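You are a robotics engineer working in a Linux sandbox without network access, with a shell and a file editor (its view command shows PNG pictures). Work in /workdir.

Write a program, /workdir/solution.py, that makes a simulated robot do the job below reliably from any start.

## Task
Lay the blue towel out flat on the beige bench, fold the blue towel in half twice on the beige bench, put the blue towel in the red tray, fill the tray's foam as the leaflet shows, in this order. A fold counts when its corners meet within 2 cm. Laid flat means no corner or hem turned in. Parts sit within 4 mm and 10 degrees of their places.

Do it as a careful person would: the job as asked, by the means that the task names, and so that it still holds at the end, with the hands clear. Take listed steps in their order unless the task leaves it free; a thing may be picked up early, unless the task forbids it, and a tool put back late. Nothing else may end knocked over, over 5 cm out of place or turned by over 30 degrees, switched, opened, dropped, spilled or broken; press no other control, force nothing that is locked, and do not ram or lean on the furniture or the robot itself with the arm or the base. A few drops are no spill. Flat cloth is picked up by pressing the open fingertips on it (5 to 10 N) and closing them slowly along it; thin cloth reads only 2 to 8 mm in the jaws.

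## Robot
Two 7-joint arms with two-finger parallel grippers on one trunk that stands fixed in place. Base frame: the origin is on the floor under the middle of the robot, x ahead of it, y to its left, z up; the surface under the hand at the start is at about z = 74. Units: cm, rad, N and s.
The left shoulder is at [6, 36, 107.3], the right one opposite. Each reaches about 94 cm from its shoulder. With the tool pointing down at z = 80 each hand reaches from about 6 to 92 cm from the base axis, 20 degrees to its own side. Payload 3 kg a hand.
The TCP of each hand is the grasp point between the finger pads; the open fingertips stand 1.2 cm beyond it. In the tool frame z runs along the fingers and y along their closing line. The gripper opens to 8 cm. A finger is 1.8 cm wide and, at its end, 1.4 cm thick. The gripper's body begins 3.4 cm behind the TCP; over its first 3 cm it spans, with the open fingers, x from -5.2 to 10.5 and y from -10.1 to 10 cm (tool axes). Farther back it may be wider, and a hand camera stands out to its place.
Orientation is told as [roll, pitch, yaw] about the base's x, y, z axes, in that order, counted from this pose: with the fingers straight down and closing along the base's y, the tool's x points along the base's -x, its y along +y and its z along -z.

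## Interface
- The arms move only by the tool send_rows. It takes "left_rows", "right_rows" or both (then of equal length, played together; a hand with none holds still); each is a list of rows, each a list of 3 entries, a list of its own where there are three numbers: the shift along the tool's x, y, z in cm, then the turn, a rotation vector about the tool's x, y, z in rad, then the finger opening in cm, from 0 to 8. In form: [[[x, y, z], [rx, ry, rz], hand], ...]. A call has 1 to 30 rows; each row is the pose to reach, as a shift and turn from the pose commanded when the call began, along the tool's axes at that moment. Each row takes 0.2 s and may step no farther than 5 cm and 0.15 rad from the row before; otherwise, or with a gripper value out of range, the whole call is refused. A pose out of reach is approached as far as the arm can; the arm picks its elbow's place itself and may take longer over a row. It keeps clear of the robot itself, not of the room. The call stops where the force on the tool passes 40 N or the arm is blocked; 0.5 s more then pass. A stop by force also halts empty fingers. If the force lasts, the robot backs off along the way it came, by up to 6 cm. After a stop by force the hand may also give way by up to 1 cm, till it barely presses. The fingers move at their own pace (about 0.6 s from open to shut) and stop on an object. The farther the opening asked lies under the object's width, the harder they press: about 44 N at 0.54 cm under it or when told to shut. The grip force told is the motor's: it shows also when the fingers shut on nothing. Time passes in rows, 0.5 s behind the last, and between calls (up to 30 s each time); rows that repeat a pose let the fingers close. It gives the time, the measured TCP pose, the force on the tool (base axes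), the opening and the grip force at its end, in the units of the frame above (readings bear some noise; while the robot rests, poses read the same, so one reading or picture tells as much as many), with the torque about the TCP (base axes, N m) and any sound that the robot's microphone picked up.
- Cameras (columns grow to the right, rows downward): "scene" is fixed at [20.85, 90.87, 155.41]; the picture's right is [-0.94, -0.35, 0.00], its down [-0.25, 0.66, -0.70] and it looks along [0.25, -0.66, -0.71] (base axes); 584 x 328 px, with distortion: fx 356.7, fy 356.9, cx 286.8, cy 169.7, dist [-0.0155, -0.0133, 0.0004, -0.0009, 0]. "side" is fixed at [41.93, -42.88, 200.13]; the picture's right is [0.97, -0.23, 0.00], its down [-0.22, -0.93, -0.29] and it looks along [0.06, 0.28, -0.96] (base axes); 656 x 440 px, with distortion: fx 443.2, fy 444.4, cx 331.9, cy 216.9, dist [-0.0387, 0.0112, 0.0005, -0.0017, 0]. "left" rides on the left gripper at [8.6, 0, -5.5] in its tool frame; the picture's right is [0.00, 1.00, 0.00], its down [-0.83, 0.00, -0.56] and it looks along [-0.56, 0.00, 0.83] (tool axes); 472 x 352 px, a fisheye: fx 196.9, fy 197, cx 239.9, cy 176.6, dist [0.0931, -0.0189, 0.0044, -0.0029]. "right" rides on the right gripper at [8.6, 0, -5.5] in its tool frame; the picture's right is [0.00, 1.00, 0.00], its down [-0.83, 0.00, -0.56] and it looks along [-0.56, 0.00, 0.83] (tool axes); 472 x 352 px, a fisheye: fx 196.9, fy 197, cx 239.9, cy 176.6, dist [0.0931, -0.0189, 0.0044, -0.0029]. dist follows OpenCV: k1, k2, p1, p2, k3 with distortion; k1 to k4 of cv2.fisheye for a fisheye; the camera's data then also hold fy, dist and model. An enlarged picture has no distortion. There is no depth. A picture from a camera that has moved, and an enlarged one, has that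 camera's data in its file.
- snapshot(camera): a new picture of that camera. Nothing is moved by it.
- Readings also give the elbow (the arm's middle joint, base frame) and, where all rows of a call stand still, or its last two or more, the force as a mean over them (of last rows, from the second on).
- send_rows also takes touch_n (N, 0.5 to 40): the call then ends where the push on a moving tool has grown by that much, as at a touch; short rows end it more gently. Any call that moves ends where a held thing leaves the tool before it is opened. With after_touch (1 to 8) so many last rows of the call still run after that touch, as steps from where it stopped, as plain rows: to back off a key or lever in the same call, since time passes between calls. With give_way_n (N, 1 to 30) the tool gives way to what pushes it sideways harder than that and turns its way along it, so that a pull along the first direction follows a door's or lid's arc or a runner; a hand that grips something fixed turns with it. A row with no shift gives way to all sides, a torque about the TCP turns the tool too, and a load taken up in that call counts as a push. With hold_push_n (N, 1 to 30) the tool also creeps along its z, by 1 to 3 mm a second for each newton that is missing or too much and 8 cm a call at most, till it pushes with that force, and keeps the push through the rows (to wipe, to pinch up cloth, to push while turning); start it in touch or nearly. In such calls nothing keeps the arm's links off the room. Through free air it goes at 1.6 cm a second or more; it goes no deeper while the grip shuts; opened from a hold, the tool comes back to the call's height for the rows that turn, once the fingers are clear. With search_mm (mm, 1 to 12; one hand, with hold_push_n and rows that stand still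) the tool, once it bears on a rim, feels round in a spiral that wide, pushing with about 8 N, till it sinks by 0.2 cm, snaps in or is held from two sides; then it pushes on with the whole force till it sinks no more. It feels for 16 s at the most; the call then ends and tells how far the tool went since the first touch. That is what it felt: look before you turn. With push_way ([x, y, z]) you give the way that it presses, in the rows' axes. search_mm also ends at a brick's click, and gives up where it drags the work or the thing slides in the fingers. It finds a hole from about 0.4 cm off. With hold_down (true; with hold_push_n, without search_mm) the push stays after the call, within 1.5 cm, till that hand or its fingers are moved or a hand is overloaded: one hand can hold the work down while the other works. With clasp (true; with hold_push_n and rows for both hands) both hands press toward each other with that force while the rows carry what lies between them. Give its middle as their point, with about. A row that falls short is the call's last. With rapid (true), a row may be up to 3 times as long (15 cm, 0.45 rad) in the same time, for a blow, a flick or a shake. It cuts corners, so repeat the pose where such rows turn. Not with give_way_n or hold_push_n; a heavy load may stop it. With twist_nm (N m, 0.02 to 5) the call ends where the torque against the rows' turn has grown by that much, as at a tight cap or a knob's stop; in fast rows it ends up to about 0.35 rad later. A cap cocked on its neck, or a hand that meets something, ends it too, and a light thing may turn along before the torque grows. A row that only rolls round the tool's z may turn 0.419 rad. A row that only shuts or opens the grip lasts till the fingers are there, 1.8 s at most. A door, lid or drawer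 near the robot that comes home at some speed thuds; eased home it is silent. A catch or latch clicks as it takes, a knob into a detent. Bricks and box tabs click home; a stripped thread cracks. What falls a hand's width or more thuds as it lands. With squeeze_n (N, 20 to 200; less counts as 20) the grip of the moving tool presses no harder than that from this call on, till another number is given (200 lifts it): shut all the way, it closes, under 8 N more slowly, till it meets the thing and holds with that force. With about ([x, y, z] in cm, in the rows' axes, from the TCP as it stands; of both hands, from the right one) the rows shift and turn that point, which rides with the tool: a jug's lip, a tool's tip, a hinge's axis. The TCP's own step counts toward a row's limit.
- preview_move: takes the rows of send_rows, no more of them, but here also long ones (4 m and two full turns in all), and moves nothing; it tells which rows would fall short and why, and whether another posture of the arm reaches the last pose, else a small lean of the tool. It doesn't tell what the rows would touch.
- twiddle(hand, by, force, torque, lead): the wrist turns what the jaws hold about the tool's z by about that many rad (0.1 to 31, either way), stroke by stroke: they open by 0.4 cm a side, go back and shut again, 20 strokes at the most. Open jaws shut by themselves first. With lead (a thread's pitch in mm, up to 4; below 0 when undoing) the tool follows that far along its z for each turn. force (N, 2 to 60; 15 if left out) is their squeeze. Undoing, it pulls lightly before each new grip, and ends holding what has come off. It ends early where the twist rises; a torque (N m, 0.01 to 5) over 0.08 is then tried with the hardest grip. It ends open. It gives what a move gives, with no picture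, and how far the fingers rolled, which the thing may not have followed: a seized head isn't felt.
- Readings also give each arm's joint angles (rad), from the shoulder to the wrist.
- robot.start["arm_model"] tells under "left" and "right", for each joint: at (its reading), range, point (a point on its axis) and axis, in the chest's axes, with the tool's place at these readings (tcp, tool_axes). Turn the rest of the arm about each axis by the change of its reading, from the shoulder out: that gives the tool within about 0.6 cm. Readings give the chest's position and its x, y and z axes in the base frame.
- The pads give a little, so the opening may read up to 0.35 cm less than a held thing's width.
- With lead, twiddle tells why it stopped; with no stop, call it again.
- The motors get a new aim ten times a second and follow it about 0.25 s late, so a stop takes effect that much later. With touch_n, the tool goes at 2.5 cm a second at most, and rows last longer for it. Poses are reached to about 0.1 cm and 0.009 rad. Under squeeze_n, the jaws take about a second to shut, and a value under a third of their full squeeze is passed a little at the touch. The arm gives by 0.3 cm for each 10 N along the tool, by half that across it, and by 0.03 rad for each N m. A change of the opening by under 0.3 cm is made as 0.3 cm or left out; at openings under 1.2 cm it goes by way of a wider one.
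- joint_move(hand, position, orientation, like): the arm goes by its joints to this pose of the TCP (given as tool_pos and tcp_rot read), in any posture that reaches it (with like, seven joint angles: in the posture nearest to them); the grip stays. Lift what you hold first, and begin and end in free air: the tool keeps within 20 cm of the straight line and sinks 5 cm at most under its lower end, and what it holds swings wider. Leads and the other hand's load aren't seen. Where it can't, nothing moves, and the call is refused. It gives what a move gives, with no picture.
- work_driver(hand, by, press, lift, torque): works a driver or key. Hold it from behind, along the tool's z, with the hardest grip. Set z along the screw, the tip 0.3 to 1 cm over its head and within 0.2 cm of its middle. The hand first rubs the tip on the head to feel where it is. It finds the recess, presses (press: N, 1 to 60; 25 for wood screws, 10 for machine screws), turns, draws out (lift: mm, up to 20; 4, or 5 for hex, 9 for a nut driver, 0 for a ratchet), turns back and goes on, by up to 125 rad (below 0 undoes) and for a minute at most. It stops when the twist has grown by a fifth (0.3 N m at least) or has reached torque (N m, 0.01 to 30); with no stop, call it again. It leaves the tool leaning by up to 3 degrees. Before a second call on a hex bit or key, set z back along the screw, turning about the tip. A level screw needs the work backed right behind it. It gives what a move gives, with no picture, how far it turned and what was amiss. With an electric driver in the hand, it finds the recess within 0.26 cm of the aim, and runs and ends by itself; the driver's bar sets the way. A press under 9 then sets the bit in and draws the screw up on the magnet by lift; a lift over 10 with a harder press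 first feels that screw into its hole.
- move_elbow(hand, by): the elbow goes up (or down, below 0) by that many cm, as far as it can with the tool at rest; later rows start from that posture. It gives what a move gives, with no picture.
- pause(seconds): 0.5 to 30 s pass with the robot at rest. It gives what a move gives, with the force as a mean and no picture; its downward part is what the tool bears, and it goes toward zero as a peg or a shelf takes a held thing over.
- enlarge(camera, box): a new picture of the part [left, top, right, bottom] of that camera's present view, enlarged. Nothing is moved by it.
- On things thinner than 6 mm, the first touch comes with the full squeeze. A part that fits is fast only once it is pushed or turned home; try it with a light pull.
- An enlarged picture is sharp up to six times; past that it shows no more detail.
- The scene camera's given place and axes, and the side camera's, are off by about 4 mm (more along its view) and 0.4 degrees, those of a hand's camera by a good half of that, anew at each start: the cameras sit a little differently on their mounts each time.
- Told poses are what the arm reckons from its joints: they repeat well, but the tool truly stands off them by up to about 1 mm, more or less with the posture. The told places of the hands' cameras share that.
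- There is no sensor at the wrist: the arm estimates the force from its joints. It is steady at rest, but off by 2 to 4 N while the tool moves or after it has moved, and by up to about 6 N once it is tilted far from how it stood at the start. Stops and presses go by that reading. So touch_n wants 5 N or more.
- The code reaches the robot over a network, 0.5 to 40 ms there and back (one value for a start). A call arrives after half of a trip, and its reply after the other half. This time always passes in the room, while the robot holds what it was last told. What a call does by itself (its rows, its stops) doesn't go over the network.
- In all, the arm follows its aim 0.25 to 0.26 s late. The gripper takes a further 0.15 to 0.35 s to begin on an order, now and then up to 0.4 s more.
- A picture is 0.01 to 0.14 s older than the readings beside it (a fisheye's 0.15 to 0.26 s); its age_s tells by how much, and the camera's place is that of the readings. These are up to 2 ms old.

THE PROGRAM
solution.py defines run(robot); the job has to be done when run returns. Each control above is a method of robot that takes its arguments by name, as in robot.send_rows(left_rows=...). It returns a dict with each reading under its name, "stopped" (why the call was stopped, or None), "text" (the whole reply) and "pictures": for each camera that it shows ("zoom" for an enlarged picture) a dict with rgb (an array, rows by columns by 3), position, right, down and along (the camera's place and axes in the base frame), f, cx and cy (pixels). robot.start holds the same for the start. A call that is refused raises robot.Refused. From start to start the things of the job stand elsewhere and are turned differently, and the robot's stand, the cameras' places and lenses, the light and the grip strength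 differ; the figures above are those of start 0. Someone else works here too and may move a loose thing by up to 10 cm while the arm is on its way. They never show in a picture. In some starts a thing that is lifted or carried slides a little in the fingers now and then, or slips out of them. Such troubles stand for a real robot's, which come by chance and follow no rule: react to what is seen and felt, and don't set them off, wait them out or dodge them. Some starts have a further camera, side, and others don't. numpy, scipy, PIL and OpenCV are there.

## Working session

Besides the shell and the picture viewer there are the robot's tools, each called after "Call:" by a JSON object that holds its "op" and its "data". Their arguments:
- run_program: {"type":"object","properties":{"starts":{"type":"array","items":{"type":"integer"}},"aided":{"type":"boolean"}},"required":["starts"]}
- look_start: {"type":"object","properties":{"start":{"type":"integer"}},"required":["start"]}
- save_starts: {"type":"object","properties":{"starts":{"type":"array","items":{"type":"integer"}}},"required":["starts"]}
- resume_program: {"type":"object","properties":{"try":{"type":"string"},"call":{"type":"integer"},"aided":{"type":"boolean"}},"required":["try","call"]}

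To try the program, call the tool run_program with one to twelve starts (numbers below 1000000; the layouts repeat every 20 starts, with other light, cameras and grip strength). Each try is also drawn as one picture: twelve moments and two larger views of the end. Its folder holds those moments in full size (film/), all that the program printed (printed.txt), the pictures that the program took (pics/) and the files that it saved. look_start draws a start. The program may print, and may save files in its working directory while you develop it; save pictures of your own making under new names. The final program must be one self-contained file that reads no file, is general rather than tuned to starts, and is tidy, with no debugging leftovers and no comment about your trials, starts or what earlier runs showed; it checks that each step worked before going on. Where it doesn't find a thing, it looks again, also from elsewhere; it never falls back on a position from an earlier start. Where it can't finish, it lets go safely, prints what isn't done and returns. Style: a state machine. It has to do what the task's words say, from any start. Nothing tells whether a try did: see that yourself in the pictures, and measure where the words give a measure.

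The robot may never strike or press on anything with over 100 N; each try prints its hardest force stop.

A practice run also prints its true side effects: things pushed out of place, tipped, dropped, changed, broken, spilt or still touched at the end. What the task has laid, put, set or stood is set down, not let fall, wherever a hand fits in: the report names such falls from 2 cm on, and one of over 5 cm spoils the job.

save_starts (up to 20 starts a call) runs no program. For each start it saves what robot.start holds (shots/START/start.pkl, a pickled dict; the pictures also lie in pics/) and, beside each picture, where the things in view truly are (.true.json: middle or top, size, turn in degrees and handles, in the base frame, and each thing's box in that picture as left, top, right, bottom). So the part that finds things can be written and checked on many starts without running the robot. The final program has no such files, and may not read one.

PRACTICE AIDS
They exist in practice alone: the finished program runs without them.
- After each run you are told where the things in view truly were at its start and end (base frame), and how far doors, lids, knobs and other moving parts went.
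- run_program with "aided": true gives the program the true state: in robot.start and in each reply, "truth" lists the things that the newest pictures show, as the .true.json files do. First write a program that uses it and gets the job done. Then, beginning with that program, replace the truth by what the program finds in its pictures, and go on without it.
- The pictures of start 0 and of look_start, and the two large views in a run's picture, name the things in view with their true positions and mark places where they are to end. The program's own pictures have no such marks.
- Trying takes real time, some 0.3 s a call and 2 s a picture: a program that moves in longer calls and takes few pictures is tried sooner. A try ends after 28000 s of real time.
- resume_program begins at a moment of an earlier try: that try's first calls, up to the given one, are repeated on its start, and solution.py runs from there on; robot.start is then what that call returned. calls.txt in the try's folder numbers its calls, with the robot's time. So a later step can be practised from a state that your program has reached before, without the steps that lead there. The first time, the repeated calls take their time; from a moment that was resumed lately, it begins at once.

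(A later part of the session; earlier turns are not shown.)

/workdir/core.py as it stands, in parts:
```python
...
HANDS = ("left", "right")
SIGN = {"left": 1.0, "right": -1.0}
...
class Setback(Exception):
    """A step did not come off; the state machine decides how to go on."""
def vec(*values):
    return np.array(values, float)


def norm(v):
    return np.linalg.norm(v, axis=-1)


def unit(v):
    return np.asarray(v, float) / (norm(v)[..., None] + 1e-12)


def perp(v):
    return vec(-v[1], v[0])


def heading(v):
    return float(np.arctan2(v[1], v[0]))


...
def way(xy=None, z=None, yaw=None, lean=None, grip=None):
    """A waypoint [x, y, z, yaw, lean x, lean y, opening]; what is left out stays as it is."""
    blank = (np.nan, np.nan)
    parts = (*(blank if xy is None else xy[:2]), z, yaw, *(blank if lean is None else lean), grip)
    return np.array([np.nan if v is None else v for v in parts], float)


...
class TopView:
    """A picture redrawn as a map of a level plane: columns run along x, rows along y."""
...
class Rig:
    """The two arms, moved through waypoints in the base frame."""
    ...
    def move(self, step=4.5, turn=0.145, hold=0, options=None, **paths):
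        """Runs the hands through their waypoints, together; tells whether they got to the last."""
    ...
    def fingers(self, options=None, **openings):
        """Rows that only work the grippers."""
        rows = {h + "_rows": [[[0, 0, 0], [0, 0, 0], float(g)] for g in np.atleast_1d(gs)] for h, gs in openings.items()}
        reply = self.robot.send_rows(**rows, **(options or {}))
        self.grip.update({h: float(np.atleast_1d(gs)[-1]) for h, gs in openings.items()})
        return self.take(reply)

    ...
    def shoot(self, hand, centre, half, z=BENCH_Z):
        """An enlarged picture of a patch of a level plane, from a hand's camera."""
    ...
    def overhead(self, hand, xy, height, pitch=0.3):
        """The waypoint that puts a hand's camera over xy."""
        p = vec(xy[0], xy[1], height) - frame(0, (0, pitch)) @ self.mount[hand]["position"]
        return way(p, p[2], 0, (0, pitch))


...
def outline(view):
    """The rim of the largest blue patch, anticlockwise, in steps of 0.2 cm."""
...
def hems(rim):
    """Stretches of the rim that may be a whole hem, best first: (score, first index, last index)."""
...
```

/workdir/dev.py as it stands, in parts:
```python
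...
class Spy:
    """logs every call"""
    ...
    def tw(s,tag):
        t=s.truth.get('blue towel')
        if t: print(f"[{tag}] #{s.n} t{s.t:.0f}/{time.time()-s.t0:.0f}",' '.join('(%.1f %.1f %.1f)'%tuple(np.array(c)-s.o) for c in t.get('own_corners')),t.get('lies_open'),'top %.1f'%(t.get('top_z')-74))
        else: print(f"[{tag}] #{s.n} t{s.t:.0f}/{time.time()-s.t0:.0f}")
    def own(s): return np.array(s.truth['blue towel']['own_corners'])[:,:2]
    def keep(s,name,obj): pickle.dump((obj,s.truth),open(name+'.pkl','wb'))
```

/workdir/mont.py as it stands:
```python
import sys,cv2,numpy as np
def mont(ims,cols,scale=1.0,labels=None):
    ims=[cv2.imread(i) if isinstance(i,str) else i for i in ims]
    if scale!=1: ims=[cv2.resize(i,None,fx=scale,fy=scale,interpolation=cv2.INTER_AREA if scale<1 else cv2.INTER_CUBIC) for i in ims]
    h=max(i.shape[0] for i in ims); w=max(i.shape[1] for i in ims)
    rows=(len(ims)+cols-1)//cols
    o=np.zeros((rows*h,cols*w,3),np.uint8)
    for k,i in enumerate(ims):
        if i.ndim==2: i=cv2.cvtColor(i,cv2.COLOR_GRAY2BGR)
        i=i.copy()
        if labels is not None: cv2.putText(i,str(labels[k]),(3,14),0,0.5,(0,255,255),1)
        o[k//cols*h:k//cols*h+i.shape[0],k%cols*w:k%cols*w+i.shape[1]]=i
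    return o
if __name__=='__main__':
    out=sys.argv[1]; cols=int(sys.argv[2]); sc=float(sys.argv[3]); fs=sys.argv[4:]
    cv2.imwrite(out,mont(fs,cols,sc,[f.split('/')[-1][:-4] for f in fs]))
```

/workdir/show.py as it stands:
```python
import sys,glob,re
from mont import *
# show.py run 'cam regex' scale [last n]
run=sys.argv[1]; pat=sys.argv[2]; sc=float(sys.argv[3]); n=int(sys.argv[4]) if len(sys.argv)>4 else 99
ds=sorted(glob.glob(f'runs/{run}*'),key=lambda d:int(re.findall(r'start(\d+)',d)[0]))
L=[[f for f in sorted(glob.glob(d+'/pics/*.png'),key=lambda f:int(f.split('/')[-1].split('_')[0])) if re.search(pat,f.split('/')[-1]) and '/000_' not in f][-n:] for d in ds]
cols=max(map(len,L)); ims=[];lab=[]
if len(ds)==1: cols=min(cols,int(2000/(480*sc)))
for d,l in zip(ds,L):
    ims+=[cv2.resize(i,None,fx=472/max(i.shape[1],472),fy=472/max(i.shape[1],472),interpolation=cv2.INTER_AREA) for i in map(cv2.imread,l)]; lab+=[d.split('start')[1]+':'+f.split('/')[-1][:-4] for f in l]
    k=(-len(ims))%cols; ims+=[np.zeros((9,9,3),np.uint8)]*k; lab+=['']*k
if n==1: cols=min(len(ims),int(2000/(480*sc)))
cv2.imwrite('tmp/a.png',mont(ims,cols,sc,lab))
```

Call:
{"op": "run_program", "data": {"starts": [13,33,53,73,93,113], "aided": true}}

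```text
start 13: the program ran to its end; ended at 101 s after 61 calls; force stops 2, the hardest at 40 N; side effects: none; picture: runs/014_start13/film.png
truly, at the start (base frame, cm): blue towel middle [61.5, -11.7, 75.9], its own corners [[65.2, -10.1, 74.1], [70.9, -15.6, 75.6], [65.6, -23.0, 75.1], [52.7, -3.4, 74.1]], 31% lying open; beige bench top [59.7, -7.0, 74.0], turned -90.0 degrees; red tray top [63.0, -39.0, 74.4], turned -90.0 degrees; grease tin middle [50.2, 22.5, 75.8], turned 7.0 degrees; oil bottle middle [42.0, 32.1, 78.3], turned -12.0 degrees; threadlock bottle middle [61.6, 21.7, 77.5], turned 20.0 degrees; bit case middle [49.5, 34.5, 76.1], turned -66.0 degrees; earplug case middle [62.0, 33.5, 76.0], turned 24.0 degrees; air coupling middle [41.5, 38.9, 76.1], turned 105.0 degrees; leaflet middle [75.8, 31.4, 88.3], turned -94.0 degrees; red tray middle [56.5, -39.0, 75.5], turned -90.0 degrees
truly, at the end (base frame, cm): blue towel middle [52.8, -6.7, 74.7], its own corners [[61.1, 7.3, 75.4], [56.7, -21.5, 74.3], [60.2, -22.3, 74.7], [60.5, 7.4, 74.5]], 43% lying open; beige bench top [59.7, -7.0, 74.0], turned -90.0 degrees; red tray top [63.0, -39.0, 74.4], turned -90.0 degrees; grease tin middle [50.2, 22.5, 75.8], turned 7.0 degrees; oil bottle middle [42.0, 32.1, 78.3], turned -12.0 degrees; threadlock bottle middle [61.6, 21.7, 77.5], turned 20.0 degrees; bit case middle [49.5, 34.5, 76.1], turned -66.0 degrees; earplug case middle [62.0, 33.5, 76.0], turned 24.0 degrees; air coupling middle [41.5, 38.9, 76.1], turned 105.0 degrees; red tray middle [56.5, -39.0, 75.5], turned -90.0 degrees; leaflet middle [75.8, 31.4, 88.3], turned -94.0 degrees

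start 33: the program ran to its end; ended at 117 s after 62 calls; force stops 0; side effects: none; picture: runs/014_start33/film.png
truly, at the start (base frame, cm): blue towel middle [61.5, -11.7, 75.9], its own corners [[65.2, -10.1, 74.1], [70.9, -15.6, 75.6], [65.6, -23.0, 75.1], [52.7, -3.4, 74.1]], 31% lying open; beige bench top [59.7, -7.0, 74.0], turned -90.0 degrees; red tray top [63.0, -39.0, 74.4], turned -90.0 degrees; grease tin middle [50.2, 22.5, 75.8], turned 7.0 degrees; oil bottle middle [42.0, 32.1, 78.3], turned -12.0 degrees; threadlock bottle middle [61.6, 21.7, 77.5], turned 20.0 degrees; bit case middle [49.5, 34.5, 76.1], turned -66.0 degrees; earplug case middle [62.0, 33.5, 76.0], turned 24.0 degrees; air coupling middle [41.5, 38.9, 76.1], turned 105.0 degrees; leaflet middle [75.8, 31.4, 88.3], turned -94.0 degrees; red tray middle [56.5, -39.0, 75.5], turned -90.0 degrees
truly, at the end (base frame, cm): blue towel middle [53.2, -6.8, 74.5], its own corners [[61.1, 9.3, 74.5], [54.8, -21.0, 74.2], [58.7, -23.7, 74.6], [61.7, 8.3, 75.3]], 46% lying open; beige bench top [59.7, -7.0, 74.0], turned -90.0 degrees; red tray top [63.0, -39.0, 74.4], turned -90.0 degrees; grease tin middle [50.2, 22.5, 75.8], turned 7.0 degrees; oil bottle middle [42.0, 32.1, 78.3], turned -12.0 degrees; threadlock bottle middle [61.6, 21.7, 77.5], turned 20.0 degrees; bit case middle [49.5, 34.5, 76.1], turned -66.0 degrees; earplug case middle [62.0, 33.5, 76.0], turned 24.0 degrees; air coupling middle [41.5, 38.9, 76.1], turned 105.0 degrees; red tray middle [56.5, -39.0, 75.5], turned -90.0 degrees; leaflet middle [75.8, 31.4, 88.3], turned -94.0 degrees

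start 53: the program ran to its end; ended at 49 s after 21 calls; force stops 0; side effects: shift towel is still touched; picture: runs/014_start53/film.png
truly, at the start (base frame, cm): blue towel middle [61.5, -11.7, 75.9], its own corners [[65.2, -10.1, 74.1], [70.9, -15.6, 75.6], [65.6, -23.0, 75.1], [52.7, -3.4, 74.1]], 31% lying open; beige bench top [59.7, -7.0, 74.0], turned -90.0 degrees; red tray top [63.0, -39.0, 74.4], turned -90.0 degrees; grease tin middle [50.2, 22.5, 75.8], turned 7.0 degrees; oil bottle middle [42.0, 32.1, 78.3], turned -12.0 degrees; threadlock bottle middle [61.6, 21.7, 77.5], turned 20.0 degrees; bit case middle [49.5, 34.5, 76.1], turned -66.0 degrees; earplug case middle [62.0, 33.5, 76.0], turned 24.0 degrees; air coupling middle [41.5, 38.9, 76.1], turned 105.0 degrees; leaflet middle [75.8, 31.4, 88.3], turned -94.0 degrees; red tray middle [56.5, -39.0, 75.5], turned -90.0 degrees
truly, at the end (base frame, cm): blue towel middle [54.8, -6.7, 74.4], its own corners [[71.3, 9.8, 74.1], [69.4, -23.7, 74.1], [40.2, -23.6, 74.1], [40.4, 9.5, 74.1]], 94% lying open; beige bench top [59.7, -7.0, 74.0], turned -90.0 degrees; red tray top [63.0, -39.0, 74.4], turned -90.0 degrees; grease tin middle [50.2, 22.5, 75.8], turned 7.0 degrees; oil bottle middle [42.0, 32.1, 78.3], turned -12.0 degrees; threadlock bottle middle [61.6, 21.7, 77.5], turned 20.0 degrees; bit case middle [49.5, 34.5, 76.1], turned -66.0 degrees; earplug case middle [62.0, 33.5, 76.0], turned 24.0 degrees; air coupling middle [41.5, 38.9, 76.1], turned 105.0 degrees; red tray middle [56.5, -39.0, 75.5], turned -90.0 degrees; leaflet middle [75.8, 31.4, 88.3], turned -94.0 degrees

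start 73: the program ran to its end; ended at 108 s after 58 calls; force stops 0; side effects: none; picture: runs/014_start73/film.png
truly, at the start (base frame, cm): blue towel middle [61.5, -11.7, 75.9], its own corners [[65.2, -10.1, 74.1], [70.9, -15.6, 75.6], [65.6, -23.0, 75.1], [52.7, -3.4, 74.1]], 31% lying open; beige bench top [59.7, -7.0, 74.0], turned -90.0 degrees; red tray top [63.0, -39.0, 74.4], turned -90.0 degrees; grease tin middle [50.2, 22.5, 75.8], turned 7.0 degrees; oil bottle middle [42.0, 32.1, 78.3], turned -12.0 degrees; threadlock bottle middle [61.6, 21.7, 77.5], turned 20.0 degrees; bit case middle [49.5, 34.5, 76.1], turned -66.0 degrees; earplug case middle [62.0, 33.5, 76.0], turned 24.0 degrees; air coupling middle [41.5, 38.9, 76.1], turned 105.0 degrees; leaflet middle [75.8, 31.4, 88.3], turned -94.0 degrees; red tray middle [56.5, -39.0, 75.5], turned -90.0 degrees
truly, at the end (base frame, cm): blue towel middle [49.3, -7.4, 74.9], its own corners [[45.0, 8.4, 74.1], [48.0, -22.2, 74.1], [45.0, -21.4, 74.1], [45.0, 5.9, 74.1]], 38% lying open; beige bench top [59.7, -7.0, 74.0], turned -90.0 degrees; red tray top [63.0, -39.0, 74.4], turned -90.0 degrees; grease tin middle [50.2, 22.5, 75.8], turned 7.0 degrees; oil bottle middle [42.0, 32.1, 78.3], turned -12.0 degrees; threadlock bottle middle [61.6, 21.7, 77.5], turned 20.0 degrees; bit case middle [49.5, 34.5, 76.1], turned -66.0 degrees; earplug case middle [62.0, 33.5, 76.0], turned 24.0 degrees; air coupling middle [41.5, 38.9, 76.1], turned 105.0 degrees; red tray middle [56.5, -39.0, 75.5], turned -90.0 degrees; leaflet middle [75.8, 31.4, 88.3], turned -94.0 degrees

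start 93: the program ran to its end; ended at 104 s after 59 calls; force stops 1, the hardest at 40 N; side effects: none; picture: runs/014_start93/film.png
truly, at the start (base frame, cm): blue towel middle [61.5, -11.7, 75.9], its own corners [[65.2, -10.1, 74.1], [70.9, -15.6, 75.6], [65.6, -23.0, 75.1], [52.7, -3.4, 74.1]], 31% lying open; beige bench top [59.7, -7.0, 74.0], turned -90.0 degrees; red tray top [63.0, -39.0, 74.4], turned -90.0 degrees; grease tin middle [50.2, 22.5, 75.8], turned 7.0 degrees; oil bottle middle [42.0, 32.1, 78.3], turned -12.0 degrees; threadlock bottle middle [61.6, 21.7, 77.5], turned 20.0 degrees; bit case middle [49.5, 34.5, 76.1], turned -66.0 degrees; earplug case middle [62.0, 33.5, 76.0], turned 24.0 degrees; air coupling middle [41.5, 38.9, 76.1], turned 105.0 degrees; leaflet middle [75.8, 31.4, 88.3], turned -94.0 degrees; red tray middle [56.5, -39.0, 75.5], turned -90.0 degrees
truly, at the end (base frame, cm): blue towel middle [53.3, -7.4, 74.3], its own corners [[47.6, 9.1, 74.1], [45.6, -23.7, 74.5], [43.3, -22.0, 74.1], [46.5, 8.0, 74.1]], 50% lying open; beige bench top [59.7, -7.0, 74.0], turned -90.0 degrees; red tray top [63.0, -39.0, 74.4], turned -90.0 degrees; grease tin middle [50.2, 22.5, 75.8], turned 7.0 degrees; oil bottle middle [42.0, 32.1, 78.3], turned -12.0 degrees; threadlock bottle middle [61.6, 21.7, 77.5], turned 20.0 degrees; bit case middle [49.5, 34.5, 76.1], turned -66.0 degrees; earplug case middle [62.0, 33.5, 76.0], turned 24.0 degrees; air coupling middle [41.5, 38.9, 76.1], turned 105.0 degrees; red tray middle [56.5, -39.0, 75.5], turned -90.0 degrees; leaflet middle [76.1, 31.7, 88.3], turned -93.0 degrees

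start 113: the program ran to its end; ended at 68 s after 36 calls; force stops 0; side effects: none; picture: runs/014_start113/film.png
truly, at the start (base frame, cm): blue towel middle [61.5, -11.6, 75.9], its own corners [[65.2, -10.1, 74.1], [70.9, -15.6, 75.6], [65.6, -23.0, 75.1], [52.7, -3.4, 74.1]], 31% lying open; beige bench top [59.7, -7.0, 74.0], turned -90.0 degrees; red tray top [63.0, -39.0, 74.4], turned -90.0 degrees; grease tin middle [50.2, 22.5, 75.8], turned 7.0 degrees; oil bottle middle [42.0, 32.1, 78.3], turned -12.0 degrees; threadlock bottle middle [61.6, 21.7, 77.5], turned 20.0 degrees; bit case middle [49.5, 34.5, 76.1], turned -66.0 degrees; earplug case middle [62.0, 33.6, 76.0], turned 24.0 degrees; air coupling middle [41.5, 38.9, 76.1], turned 105.0 degrees; red tray middle [56.5, -39.0, 75.5], turned -90.0 degrees; leaflet middle [75.8, 31.4, 88.3], turned -94.0 degrees
truly, at the end (base frame, cm): blue towel middle [55.7, -7.7, 74.2], its own corners [[48.3, 9.5, 74.1], [47.8, -24.4, 74.1], [47.9, -24.6, 74.5], [48.1, 8.8, 74.2]], 51% lying open; beige bench top [59.7, -7.0, 74.0], turned -90.0 degrees; red tray top [63.0, -39.0, 74.4], turned -90.0 degrees; grease tin middle [50.2, 22.5, 75.8], turned 7.0 degrees; oil bottle middle [42.0, 32.1, 78.3], turned -12.0 degrees; threadlock bottle middle [61.6, 21.7, 77.5], turned 20.0 degrees; bit case middle [49.5, 34.5, 76.1], turned -66.0 degrees; earplug case middle [62.0, 33.6, 76.0], turned 24.0 degrees; air coupling middle [41.5, 38.9, 76.1], turned 105.0 degrees; leaflet middle [75.8, 31.4, 88.3], turned -94.0 degrees; red tray middle [56.5, -39.0, 75.5], turned -90.0 degrees
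```

```bash
cd /workdir; for n in 13 33 53 73 93 113; do echo == $n; grep -v '^\[heap' runs/014_start$n/log.txt | tail -n +2 | cut -c1-200; done; python show.py 014 'zoom' 0.55 7
```

```text
== 13
   pressed [(75.34, 4.5), (75.4, 5.4)] shut [(0.24, 75.33), (0.29, 75.39)] lifted [0.24, 0.29]
   W 27.6 f 8.2
[flat] #17 t39/178 (33.1 37.5 0.6) (36.0 4.5 0.1) (2.8 4.7 0.2) (4.6 36.8 0.1) 0.95 top 2.8
   pressed [(75.38, 6.3), (75.41, 5.7)] shut [(0.24, 75.39), (0.26, 75.41)] lifted [0.24, 0.26]
W 29.79
   W 31.6 f 5.5
[up] #29 t57/255 (25.4 36.5 3.0) (24.8 3.3 2.6) (24.3 3.7 2.9) (25.1 36.1 3.5) 0.06 top 19.5
[down] #32 t62/285 (22.5 36.7 1.2) (22.8 3.3 0.3) (22.1 3.5 0.1) (22.1 36.6 0.9) 0.46 top 1.9
[fold1] #35 t68/304 (22.3 36.8 1.3) (22.5 3.3 0.4) (22.1 3.5 0.2) (22.1 36.6 1.0) 0.5 top 1.3
strip [5.5 2.7] [22.6  37.34]
A ('anti', 8, 2.2, 0, 4, 0)
   pressed [(75.26, 4.5)]  !!38 stopped in row 3 (right hand):  limit at 40 N
 shut [(3.79, 75.26)] again [0.29] lifted [0.29]
[test] #41 t76/334 (20.3 35.2 7.2) (23.4 5.3 0.2) (22.8 5.0 0.1) (21.5 36.4 5.7) 0.46 top 7.2
B ('perp', 6, -0.8, 0.05, 8, 1)
   pressed [(75.47, 5.3)] shut [(0.46, 75.41)] lifted [0.41]
[test] #49 t86/385 (24.3 34.6 1.3) (23.1 8.8 0.1) (22.8 7.3 0.1) (24.1 34.8 1.1) 0.43 top 7.1
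C ('perp', 8, 1.6, 0, 25, 0)
   pressed [(75.51, 9.4)]  !!55 stopped in row 1 (right hand):  limit at 40 N
 shut [(6.58, 75.56)] again [0.36] lifted [0.36]
[test] #58 t97/442 (25.0 34.8 1.5) (18.8 4.9 0.3) (24.2 5.2 0.6) (24.5 34.9 0.5) 0.42 top 6.2
== 33
   pressed [(75.42, 2.8), (75.4, 5.1)] shut [(0.27, 75.37), (0.65, 75.37)] again [0.27, 0.65] lifted [0.25, 0.27]
   W 27.6 f 8.7
[flat] #18 t40/187 (35.2 38.0 0.1) (36.0 5.5 0.1) (4.0 4.5 0.4) (3.8 36.9 0.1) 0.95 top 1.8
   pressed [(75.42, 6.4), (75.41, 3.5)] shut [(0.27, 75.42), (0.86, 75.4)] again [0.27, 0.86] lifted [0.27, 0.27]
W 29.62
   W 30.8 f 7.1
[up] #30 t63/285 (24.6 37.1 4.5) (25.2 4.3 2.5) (23.6 2.1 2.8) (25.2 35.3 1.9) 0.07 top 19.3
[down] #33 t68/309 (20.8 37.6 0.1) (22.8 4.0 0.7) (21.9 2.0 0.6) (23.2 35.3 1.5) 0.51 top 2.5
[fold1] #36 t74/324 (20.5 37.6 0.1) (22.6 4.0 0.7) (21.9 2.0 0.5) (23.1 35.3 1.5) 0.53 top 1.7
strip [5.8 2.3] [23.6  37.29]
D ('anti', 8, 2.8, 0, 8, 0)
   pressed [(75.4, 7.8)] shut [(0.61, 75.46)] again [0.61] lifted [0.29]
[test] #42 t90/400 (22.8 35.2 4.2) (23.3 5.6 0.5) (22.8 3.7 0.3) (22.8 35.0 5.5) 0.46 top 6.2
E ('perp', 6, -0.8, 0, 8, 0)
   pressed [(75.41, 7.1)] shut [(0.65, 75.42)] again [0.65] lifted [0.63]
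[test] #51 t103/469 (25.2 35.8 0.4) (24.8 7.1 0.3) (24.2 5.2 0.1) (25.8 34.9 1.1) 0.45 top 6.2
F ('perp', 5, -0.5, 0.09, 8, 1)
   pressed [(75.73, 10.2)] shut [(0.23, 75.6)] lifted [0.23]
[test] #59 t113/516 (25.1 36.8 0.5) (18.3 5.5 1.1) (22.4 3.8 0.7) (25.8 35.8 1.3) 0.47 top 5.7
== 53
   pressed [(75.4, 5.6), (75.44, 6.6)] shut [(0.25, 75.42), (0.25, 75.44)] lifted [0.25, 0.25]
   W 27.6 f 9.7
[flat] #17 t36/160 (35.5 37.9 0.1) (35.5 4.4 0.1) (2.4 5.1 0.1) (4.4 37.0 0.1) 0.97 top 1.8
   pressed [(75.43, 6.1), (75.44, 18.3)] shut [(0.0, 75.42), (0.25, 75.45)]  !!21 stopped in row 3 (left hand): the held thing left the tool
 lifted [0.0, 0.25]
ABORT miss
== 73
   pressed [(75.38, 6.2), (75.43, 5.3)] shut [(0.47, 75.39), (0.23, 75.38)] lifted [0.24, 0.23]
   W 27.6 f 11.0
[flat] #17 t39/186 (33.6 38.7 1.7) (35.6 5.8 0.1) (2.9 4.7 0.1) (1.8 35.5 0.1) 0.97 top 1.7
   pressed [(75.37, 5.6), (75.44, 4.0)] shut [(0.24, 75.41), (0.24, 75.42)] lifted [0.24, 0.24]
W 29.9
   W 31.1 f 8.4
[up] #28 t57/260 (8.3 36.6 3.0) (8.0 3.6 2.5) (7.5 3.4 2.8) (7.8 36.0 3.1) 0.06 top 19.2
[down] #31 t62/291 (10.0 36.9 0.1) (9.8 3.2 0.1) (9.8 3.1 0.3) (9.8 36.4 0.1) 0.49 top 1.9
[fold1] #34 t68/308 (10.0 36.8 0.1) (10.1 3.1 0.1) (10.0 3.1 0.3) (9.8 36.2 0.1) 0.51 top 2.2
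strip [9.7  2.73] [26.6  36.87]
J ('perp', 8, -1, 0.04, 8, 0)
   pressed [(75.41, 3.9)] shut [(0.5, 75.42)] lifted [0.44]
[test] #39 t82/364 (12.4 36.4 4.4) (10.0 3.8 0.1) (9.9 3.8 0.3) (12.3 36.1 4.9) 0.44 top 7.9
B ('perp', 6, -0.8, 0.05, 8, 1)
   pressed [(75.55, 7.9)] shut [(0.34, 75.57)] lifted [0.34]
[test] #47 t93/416 (8.5 34.4 0.1) (9.8 5.7 0.1) (8.6 7.2 0.1) (9.0 32.6 0.5) 0.39 top 7.1
F ('perp', 5, -0.5, 0.09, 8, 1)
   pressed [(75.67, 9.6)] shut [(0.46, 75.61)] lifted [0.45]
[test] #55 t104/482 (9.0 35.9 0.1) (14.2 5.2 2.6) (12.9 6.3 2.0) (9.0 33.4 0.1) 0.36 top 6.6
== 93
   pressed [(75.36, 3.9), (75.39, 7.3)] shut [(0.24, 75.33), (0.26, 75.4)] lifted [0.24, 0.26]
   W 27.6 f 9.6
[flat] #17 t34/160 (35.5 37.9 0.4) (35.6 4.5 0.1) (2.1 4.8 0.2) (4.2 36.8 0.1) 0.97 top 1.8
   pressed [(75.39, 4.7), (75.42, 9.9)]  !!20 stopped in row 4 (left hand): the held thing left the tool
 shut [(1.23, 75.39), (1.3, 75.44)] again [0.37, 0.24] lifted [0.24, 0.24]
W 30.14
   W 30.7 f 5.8
[up] #28 t55/248 (7.2 37.9 5.1) (8.3 4.4 2.7) (7.8 3.3 2.6) (8.3 36.0 3.4) 0.08 top 19.4
[down] #31 t59/274 (13.1 38.1 0.1) (9.8 4.4 0.1) (9.6 2.9 0.1) (9.2 36.1 0.1) 0.49 top 2.5
[fold1] #34 t65/295 (13.8 38.3 0.1) (9.9 4.7 0.1) (9.9 3.6 0.1) (10.8 36.7 0.1) 0.5 top 1.9
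strip [9.7 3.2] [27.59 38.04]
A ('anti', 8, 2.2, 0, 4, 0)
   pressed [(75.39, 4.7)] shut [(0.22, 75.42)] lifted [0.22]
[test] #39 t76/325 (11.6 36.1 0.1) (9.9 4.8 0.1) (9.3 4.7 0.1) (11.8 35.3 4.6) 0.47 top 7.0
K ('par', 5, 0, 0, 25, 0)
   pressed [(75.48, 6.9)]  !!45 stopped in row 3 (right hand):  limit at 40 N
 shut [(2.27, 75.58)] again [0.22] lifted [0.22]
[test] #48 t89/372 (11.6 36.3 0.1) (9.4 5.6 0.1) (6.4 9.4 0.1) (10.6 35.4 0.1) 0.48 top 6.1
I ('anti', 7, 1.6, 0, 8, 0)
   pressed [(75.42, 6.7)] shut [(0.15, 75.5)] lifted [0.15]
[test] #56 t100/421 (11.6 36.6 0.1) (10.9 4.6 5.3) (9.8 5.4 1.1) (10.5 35.5 0.1) 0.48 top 5.7
== 113
   pressed [(75.38, 5.6), (75.45, 6.1)]  !!5 stopped in row 3 (right hand): the held thing left the tool
 shut [(1.98, 75.4), (1.98, 75.5)] again [0.27, 0.27] lifted [0.27, 0.27]
   W 28.8 f 9.9
[flat] #20 t40/185 (35.5 38.1 0.8) (35.8 4.9 0.1) (2.6 4.4 0.6) (4.9 37.4 0.1) 0.96 top 1.7
   pressed [(75.42, 8.3), (75.47, 4.0)] shut [(0.24, 75.41), (0.27, 75.45)] lifted [0.24, 0.27]
W 30.01
   W 31.2 f 7.9
[up] #31 t58/264 (8.2 36.9 2.9) (8.5 3.6 2.5) (7.5 3.2 2.7) (7.8 36.0 3.5) 0.06 top 19.4
[down] #34 t63/292 (11.4 36.9 0.1) (11.3 3.0 0.1) (10.3 3.1 0.4) (10.3 36.0 0.1) 0.47 top 2.7
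ABORT move
```

View /workdir/tmp/a.png

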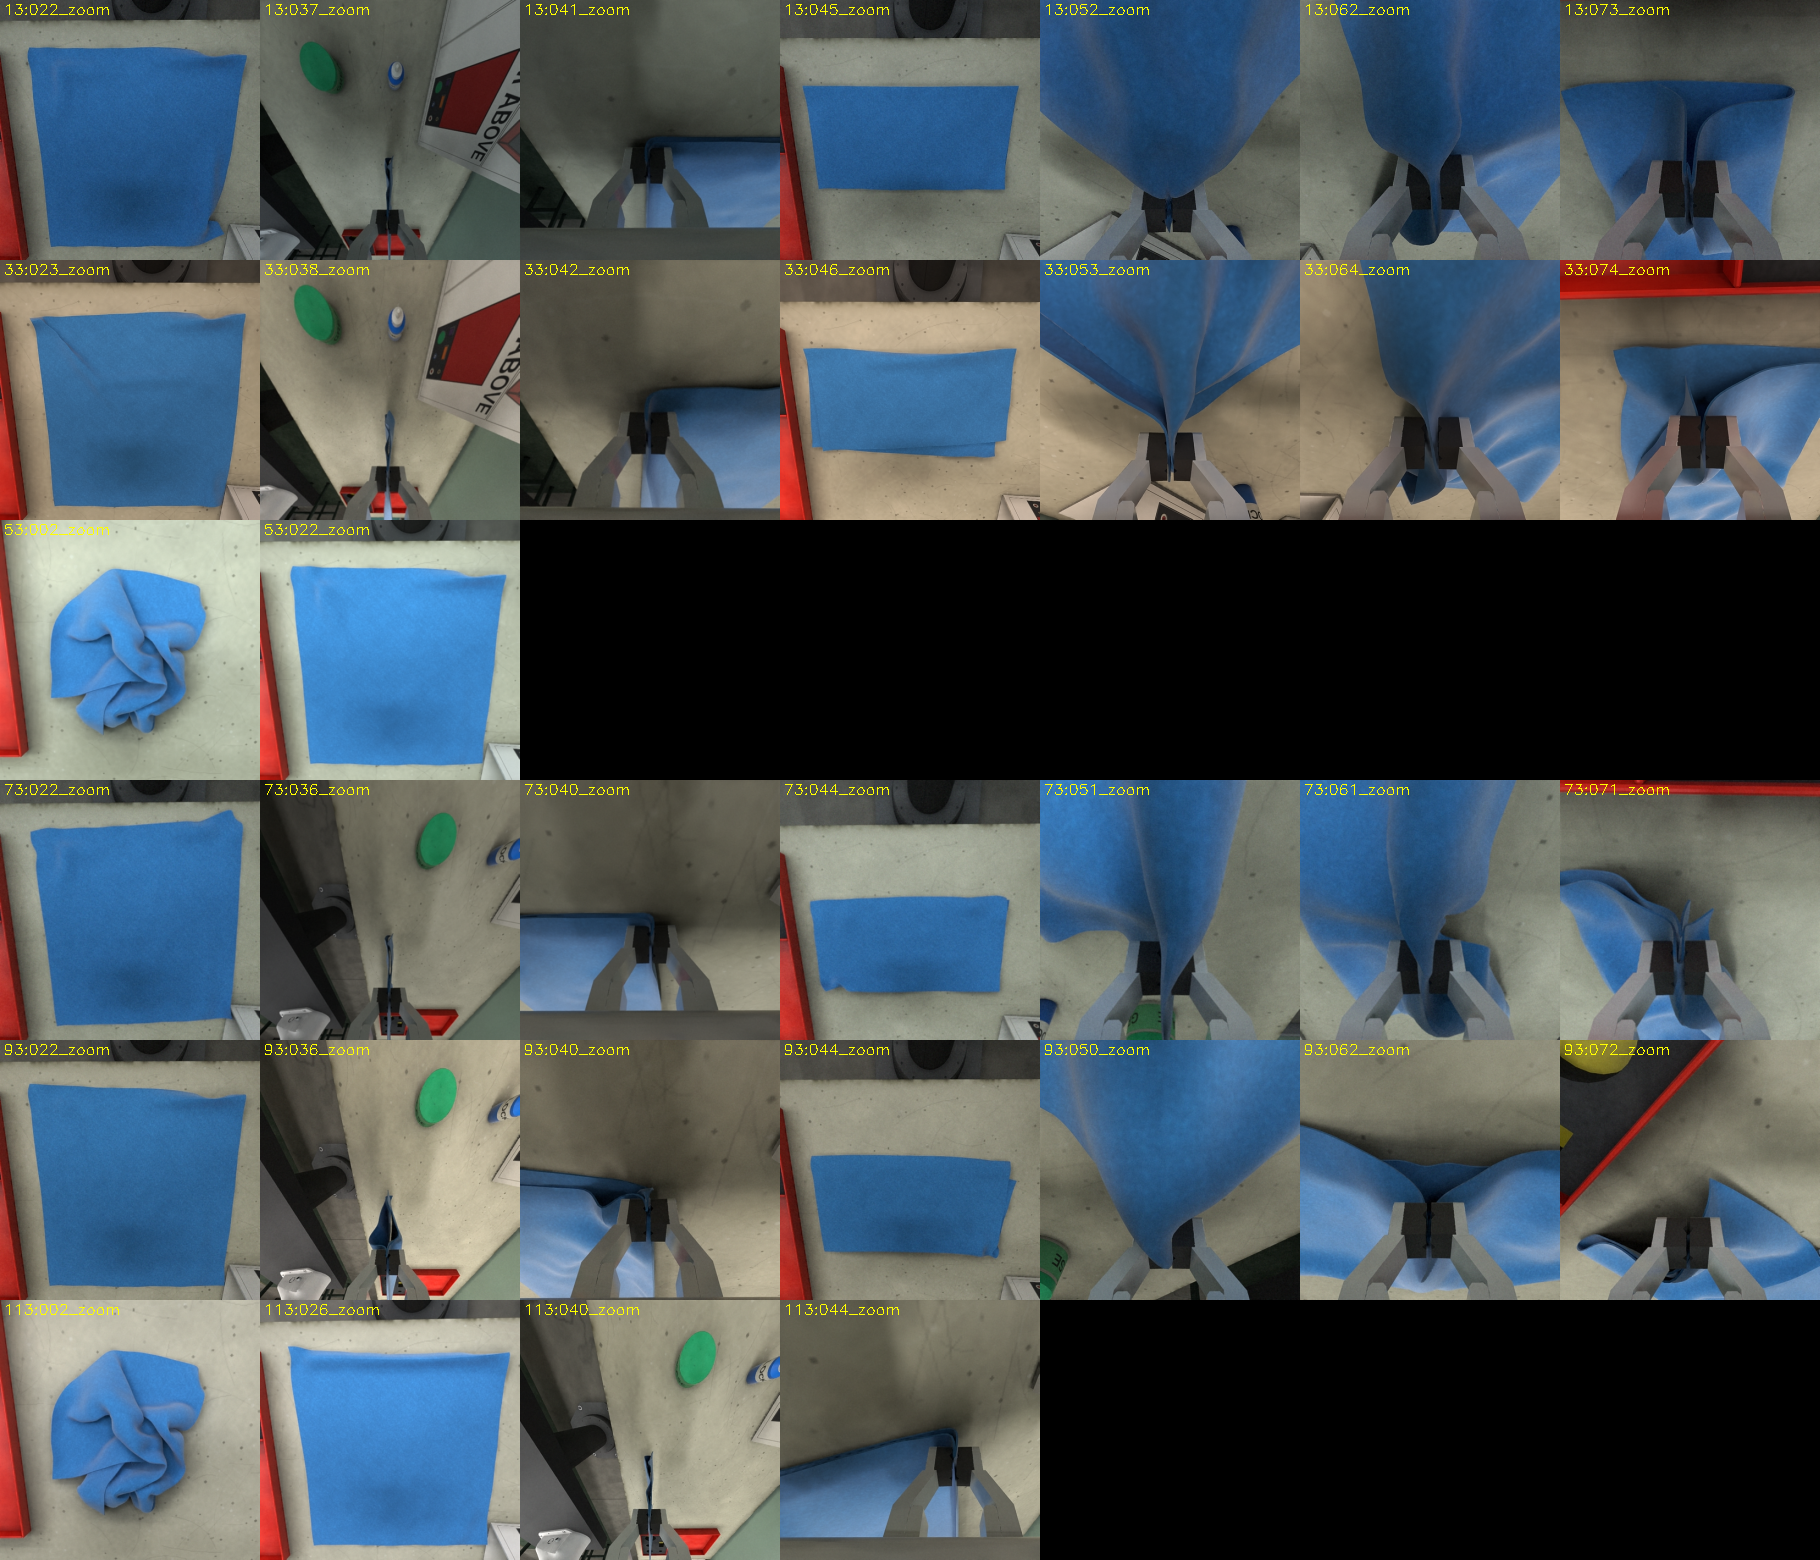

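```bash
cd /workdir; cat > exp.py <<'EOF'
from core import *
from dev import Spy
L=33.2
def tilt(out,t):
    """lean vector that moves the hand's body towards out"""
    return perp(unit(out))*t
class X:
    def __init__(s,robot):
        s.r=r=Spy(robot); s.b=Rig(r); s.edge,s.ty=r.edge,r.ty; s.yc=s.ty+20
    def mv(s,**k):
        if not s.b.move(**k): raise Setback('move')
    def view(s,c,half=19,z=116,tag=''):
        b,r=s.b,s.r
        up=lambda h:way(z=max(86,b.pos[h][2]))
        s.mv(hold=1,left=[up('left'),way((max(46,s.edge+10),s.yc+30),108,0,(0,0),8)],right=[up('right'),b.overhead('right',(c[0]-2,c[1]),z)])
        p=b.shoot('right',c,half); r.tw(tag); r.keep(tag,p); return outline(TopView(p,c,half+3,74.2))
    def corner(s,P,i,k):
        N=len(P); h=unit(P[(i+k*22)%N]-P[(i+k*3)%N]); return P[i],h,perp(h)*k
    def land(s,T,z=75.15):
        b=s.b; up={h:.9*norm(vec(*T[h][4])) for h in T}
        s.mv(**{h:[way(p,max(82,b.pos[h][2]-16),y,le,g),way(z=77),way(z=75.9+up[h])] for h,(p,y,l,g,le) in T.items()})
        b.move(step=.25,hold=1,**{h:way(z=z+up[h]*.8) for h in T})
        print('   pressed',[(round(b.pos[h][2],2),b.force[h][2]) for h in T],end='')
    def shut(s,T,push=8,lift=78.5,need=.12,n=4):
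        b=s.b
        if any(norm(t[2]) for t in T.values()):
            b.move(hold=3,options=dict(hold_push_n=push),**{h:[way(p+l*g/2*k/n,grip=g*(1-k/n)) for k in range(1,n+1)] for h,(p,y,l,g,le) in T.items()})
        else: b.fingers(options=dict(hold_push_n=push),**{h:[t[3]]+list(np.linspace(t[3],1.4,n+1)[1:])+[0,0,0] for h,t in T.items()})
        print(' shut',[(b.width[h],round(b.pos[h][2],2)) for h in T],end='')
        if max(b.width[h] for h in T)>.9: b.fingers(**{h:0 for h in T}); print(' again',[b.width[h] for h in T],end='')
        b.move(step=1.,**{h:way(z=lift) for h in T}); print(' lifted',[b.width[h] for h in T])
        if min(b.width[h] for h in T)<need: raise Setback('miss')
    def pinch(s,T,**k):
        # T: hand -> (xy,yaw,shift while closing,opening,lean)
        s.land(T); s.shut(T,**k)
    def two(s,c,z,W,ax=(0,1.),yaws=None,out=None):
        ax=vec(*ax)
        return {h:way(vec(*c)+SIGN[h]*ax*W/2,z,yaws[h] if yaws else None,None if out is None else tilt(ax*SIGN[h],out[h])) for h in HANDS}
    def path(s,*ws,**k): return s.mv(left=[w['left'] for w in ws],right=[w['right'] for w in ws],**k)
    def stretch(s,c,z,W,ax=(0,1.),n=8):
        b=s.b; F=lambda:(b.force['right']-b.force['left'])[:2]@vec(*ax)
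        s.path(s.two(c,z,W,ax),hold=2); f0=F()
        for k in range(n):
            W+=.6; s.path(s.two(c,z,W,ax),hold=1); f=F()-f0
            if f>4.5: break
        print('   W %.1f f %.1f'%(W,f)); return W-.6
    def flat(s):
        b,r,edge,path=s.b,s.r,s.edge,s.path; two=lambda x,z,W,yaws=None:s.two((x,s.yc),z,W,yaws=yaws)
        c=r.truth['blue towel']['centre']; P=s.view(c,16,112,'heap'); sc,i,j=hems(P)[0]; T={}
        for hand,k in(('left',i),('right',j)):
            c,h,n=s.corner(P,k,int(SIGN[hand])); T[hand]=(c+1.8*h+1.5*n,heading(n)-SIGN[hand]*np.pi/2,vec(0,0),4.,(0,0))
        s.pinch(T)
        yaws={h:-SIGN[h]*np.pi/2 for h in HANDS}
        s.mv(**{h:way(z=86) for h in HANDS}); path(two(edge+24,109,25,yaws)); s.yc-=1
        W=s.stretch((edge+24,s.yc),109,26.4)
        xe=edge+6
        path(two(edge+38,106,W),hold=3)
        path(two(edge+37,103,W),two(edge+31,99,W),two(xe+5,79,W),two(xe,76.2,W),step=2.5)
        b.move(step=.3,**{h:way(z=75.3) for h in HANDS})
        b.move(hold=2,**{h:[way(b.pos[h][:2]-vec(2.2*k/5,0),75.3,grip=4.4*k/5) for k in range(1,6)] for h in HANDS})
        return s.view(vec(edge+18,s.yc),tag='flat')
    def laydouble(s,c0,d,W,ax,floor=0.,drop=14.3):
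        b=s.b; d=vec(*d); c0=vec(*c0); z=75.2+drop; two=lambda k,z:s.two(c0+d*k,z,W,ax)
        s.path(two(0,z+1.5),two(1,z-1.5),two(5,z-4),two(drop-.8,78.5),two(drop+2.7,76.5),step=2)
        b.move(step=.3,**{h:way(z=75.7+floor) for h in HANDS}); b.shoot('left',b.pos['left'],6); s.r.tw('down')
        b.move(hold=1,**{h:[way(b.pos[h][:2]+d*2.*k/5,75.7+floor,grip=4*k/5) for k in range(1,6)] for h in HANDS})
def chord(P,c,d):
    """ends of the outline along the line through c, as distances along d"""
    q=P[np.abs((P-c)@perp(d))<.4]; t=(q-c)@d; m=(t.min()+t.max())/2
    return t[t<m].mean(),t[t>m].mean()
EOF
cat > solution.py <<'EOF'
import sys
sys.path.insert(0,'/workdir')
from exp import *
VAR=[dict(dl=1.,k='margin',ins=.3),dict(dl=1.,k='margin',ins=-.1),dict(dl=0,k='slide',ins=.3),dict(dl=0,k='obl',a=.75),dict(dl=0,k='drape'),dict(dl=0,k='obl',a=1.57)]
def run(robot):
    try: go(X(robot))
    except Setback as e: print('ABORT',e)
def go(s):
    b,r,edge,two,path=s.b,s.r,s.edge,s.two,s.path; v=VAR[r.no//20%6]; print(v)
    ex,ey,O=vec(1,0),vec(0,1),vec(0,0)
    P=s.flat(); c=(P.min(0)+P.max(0))/2
    m=[c+ex*k+ey*np.mean(chord(P,c+ex*k,ey)) for k in(-8,10)]; ax=unit(m[1]-m[0]); c=m[0]+perp(ax)*v['dl']/2; a0,a1=chord(P,c,ax); print('len',a1-a0,np.diff(chord(P,c,perp(ax))))
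    s.pinch({'left':(c+ax*(a1-1.4),heading(ax),O,5,(0,0)),'right':(c+ax*(a0+1.4),heading(ax),O,5,(0,0))})
    W=a1-a0-2.8; c0=vec(edge+18.5,s.yc+10)
    path(two(c+ax*(a0+a1)/2,86,W-1,ax),step=2.5); path(two(c0,93,W-1.2,ex,dict(left=0,right=0))); W=s.stretch(c0,93,W-1.2,ex); r.tw('up')
    s.laydouble(c0,-ey,W,ex)
    P=s.view(c0-ey*9,z=112,tag='fold1'); print('strip',P.min(0)-r.o[:2],P.max(0)-r.o[:2])
    c=(P.min(0)+P.max(0))/2; m=[c+ey*k+ex*np.mean(chord(P,c+ey*k,ex)) for k in(-5,5)]; c=(m[0]+m[1])/2
    e=[c+ex*k+ey*chord(P,c+ex*k,ey)[0] for k in(-10,10)]; ax=perp(unit(e[1]-e[0])); a0,a1=chord(P,c,ax); E,C=c+ax*a1,c+ax*a0; yaw=heading(ax)-np.pi/2; al=-perp(ax); print('wide',a1-a0)
    yaws=dict(left=yaw-np.pi/2,right=yaw+np.pi/2); TB=(C+ax*1.3,yaws['right'],O,5,tilt(-ax,.15)); out=dict(left=.3,right=.15)
    if v['k']=='drape':
        T={h:(p+al*(chord(P,p,al)[0]+1.4),yaws[h],O,4.4,tilt(ax*SIGN[h],.15)) for h,p in(('left',E-ax*1.3),('right',C+ax*1.3))}
        s.pinch(T); W=norm(b.pos['left']-b.pos['right']); cy=c[1]; t=lambda x,z:two((edge+x,cy),z,W)
        path(t(10,100),t(8,108)); b.shoot('left',b.pos['left'],12,90); r.tw('hang')
        path(t(8,106),t(9,103),t(15,99),t(27,88),t(27,90),step=2.5); r.keep('half',r.snapshot(camera='left')['pictures']); r.tw('half')
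        xf=r.own()[:,0].min()-edge; path(t(xf+14,88.5),t(xf+11,86),t(xf+6.5,79),t(xf+3.4,76.6),step=2); b.shoot('left',b.pos['left'],6); r.tw('down')
        b.move(hold=1,**{h:[way(b.pos[h][:2]-ex*2.*k/5,76.1,grip=4*k/5) for k in range(1,6)] for h in HANDS})
    else:
        if v['k']=='obl':
            a=v['a']; line=al*np.cos(a)-ax*np.sin(a); out['left']=.15; g=5.5 if a<1 else 4.4
            s.mv(right=way((edge+10,s.yc-30),100,0,(0,0)))
            s.pinch({'left':(E-ax*(.7 if a<1 else 1.4),yaws['left']+a,O,g,(0,0))},lift=77) if a>1 else s.pinch({'left':(E-ax*.7,yaws['left']+a,O,g,(0,0))},lift=77)
            s.mv(left=way(E-ax*1.,77,yaws['left'],tilt(ax,.15))); b.shoot('left',b.pos['left'],6); s.pinch({'right':TB},lift=77)
        else:
            le=tilt(ax,.3)
            if v['k']=='slide':
                s.mv(right=way((edge+10,s.yc-30),100,0,(0,0)))
                s.land({'left':(E-ax*1.2,yaws['left'],O,5,le)}); b.move(step=.4,options=dict(hold_push_n=5),left=way(E-ax*2.6)); s.mv(left=way(z=78)); b.shoot('left',E,5); r.tw('slid')
            T={'left':(E-ax*(v['ins']+.5),yaws['left'],O,5,le),'right':TB}; s.land(T); b.shoot('left',E,5); s.shut(T)
        W=norm((b.pos['left']-b.pos['right'])[:2]); print('W',W); c=(b.pos['left']+b.pos['right'])[:2]/2; c0=vec(edge+28,c[1])
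        path(two(c,86,W-.3,ax),step=2.5); path(two(c0,93,W-.3,ey,dict(left=-np.pi/2,right=np.pi/2),out)); W=s.stretch(c0,93,W-.3,n=4); b.shoot('left',b.pos['left'],10,84); r.tw('up')
        s.laydouble(c0,-ex,W,ey,floor=.4)
    P=s.view(vec(edge+17,c[1]),13,105,tag='fold2')
EOF
```

```text
(no output)
```

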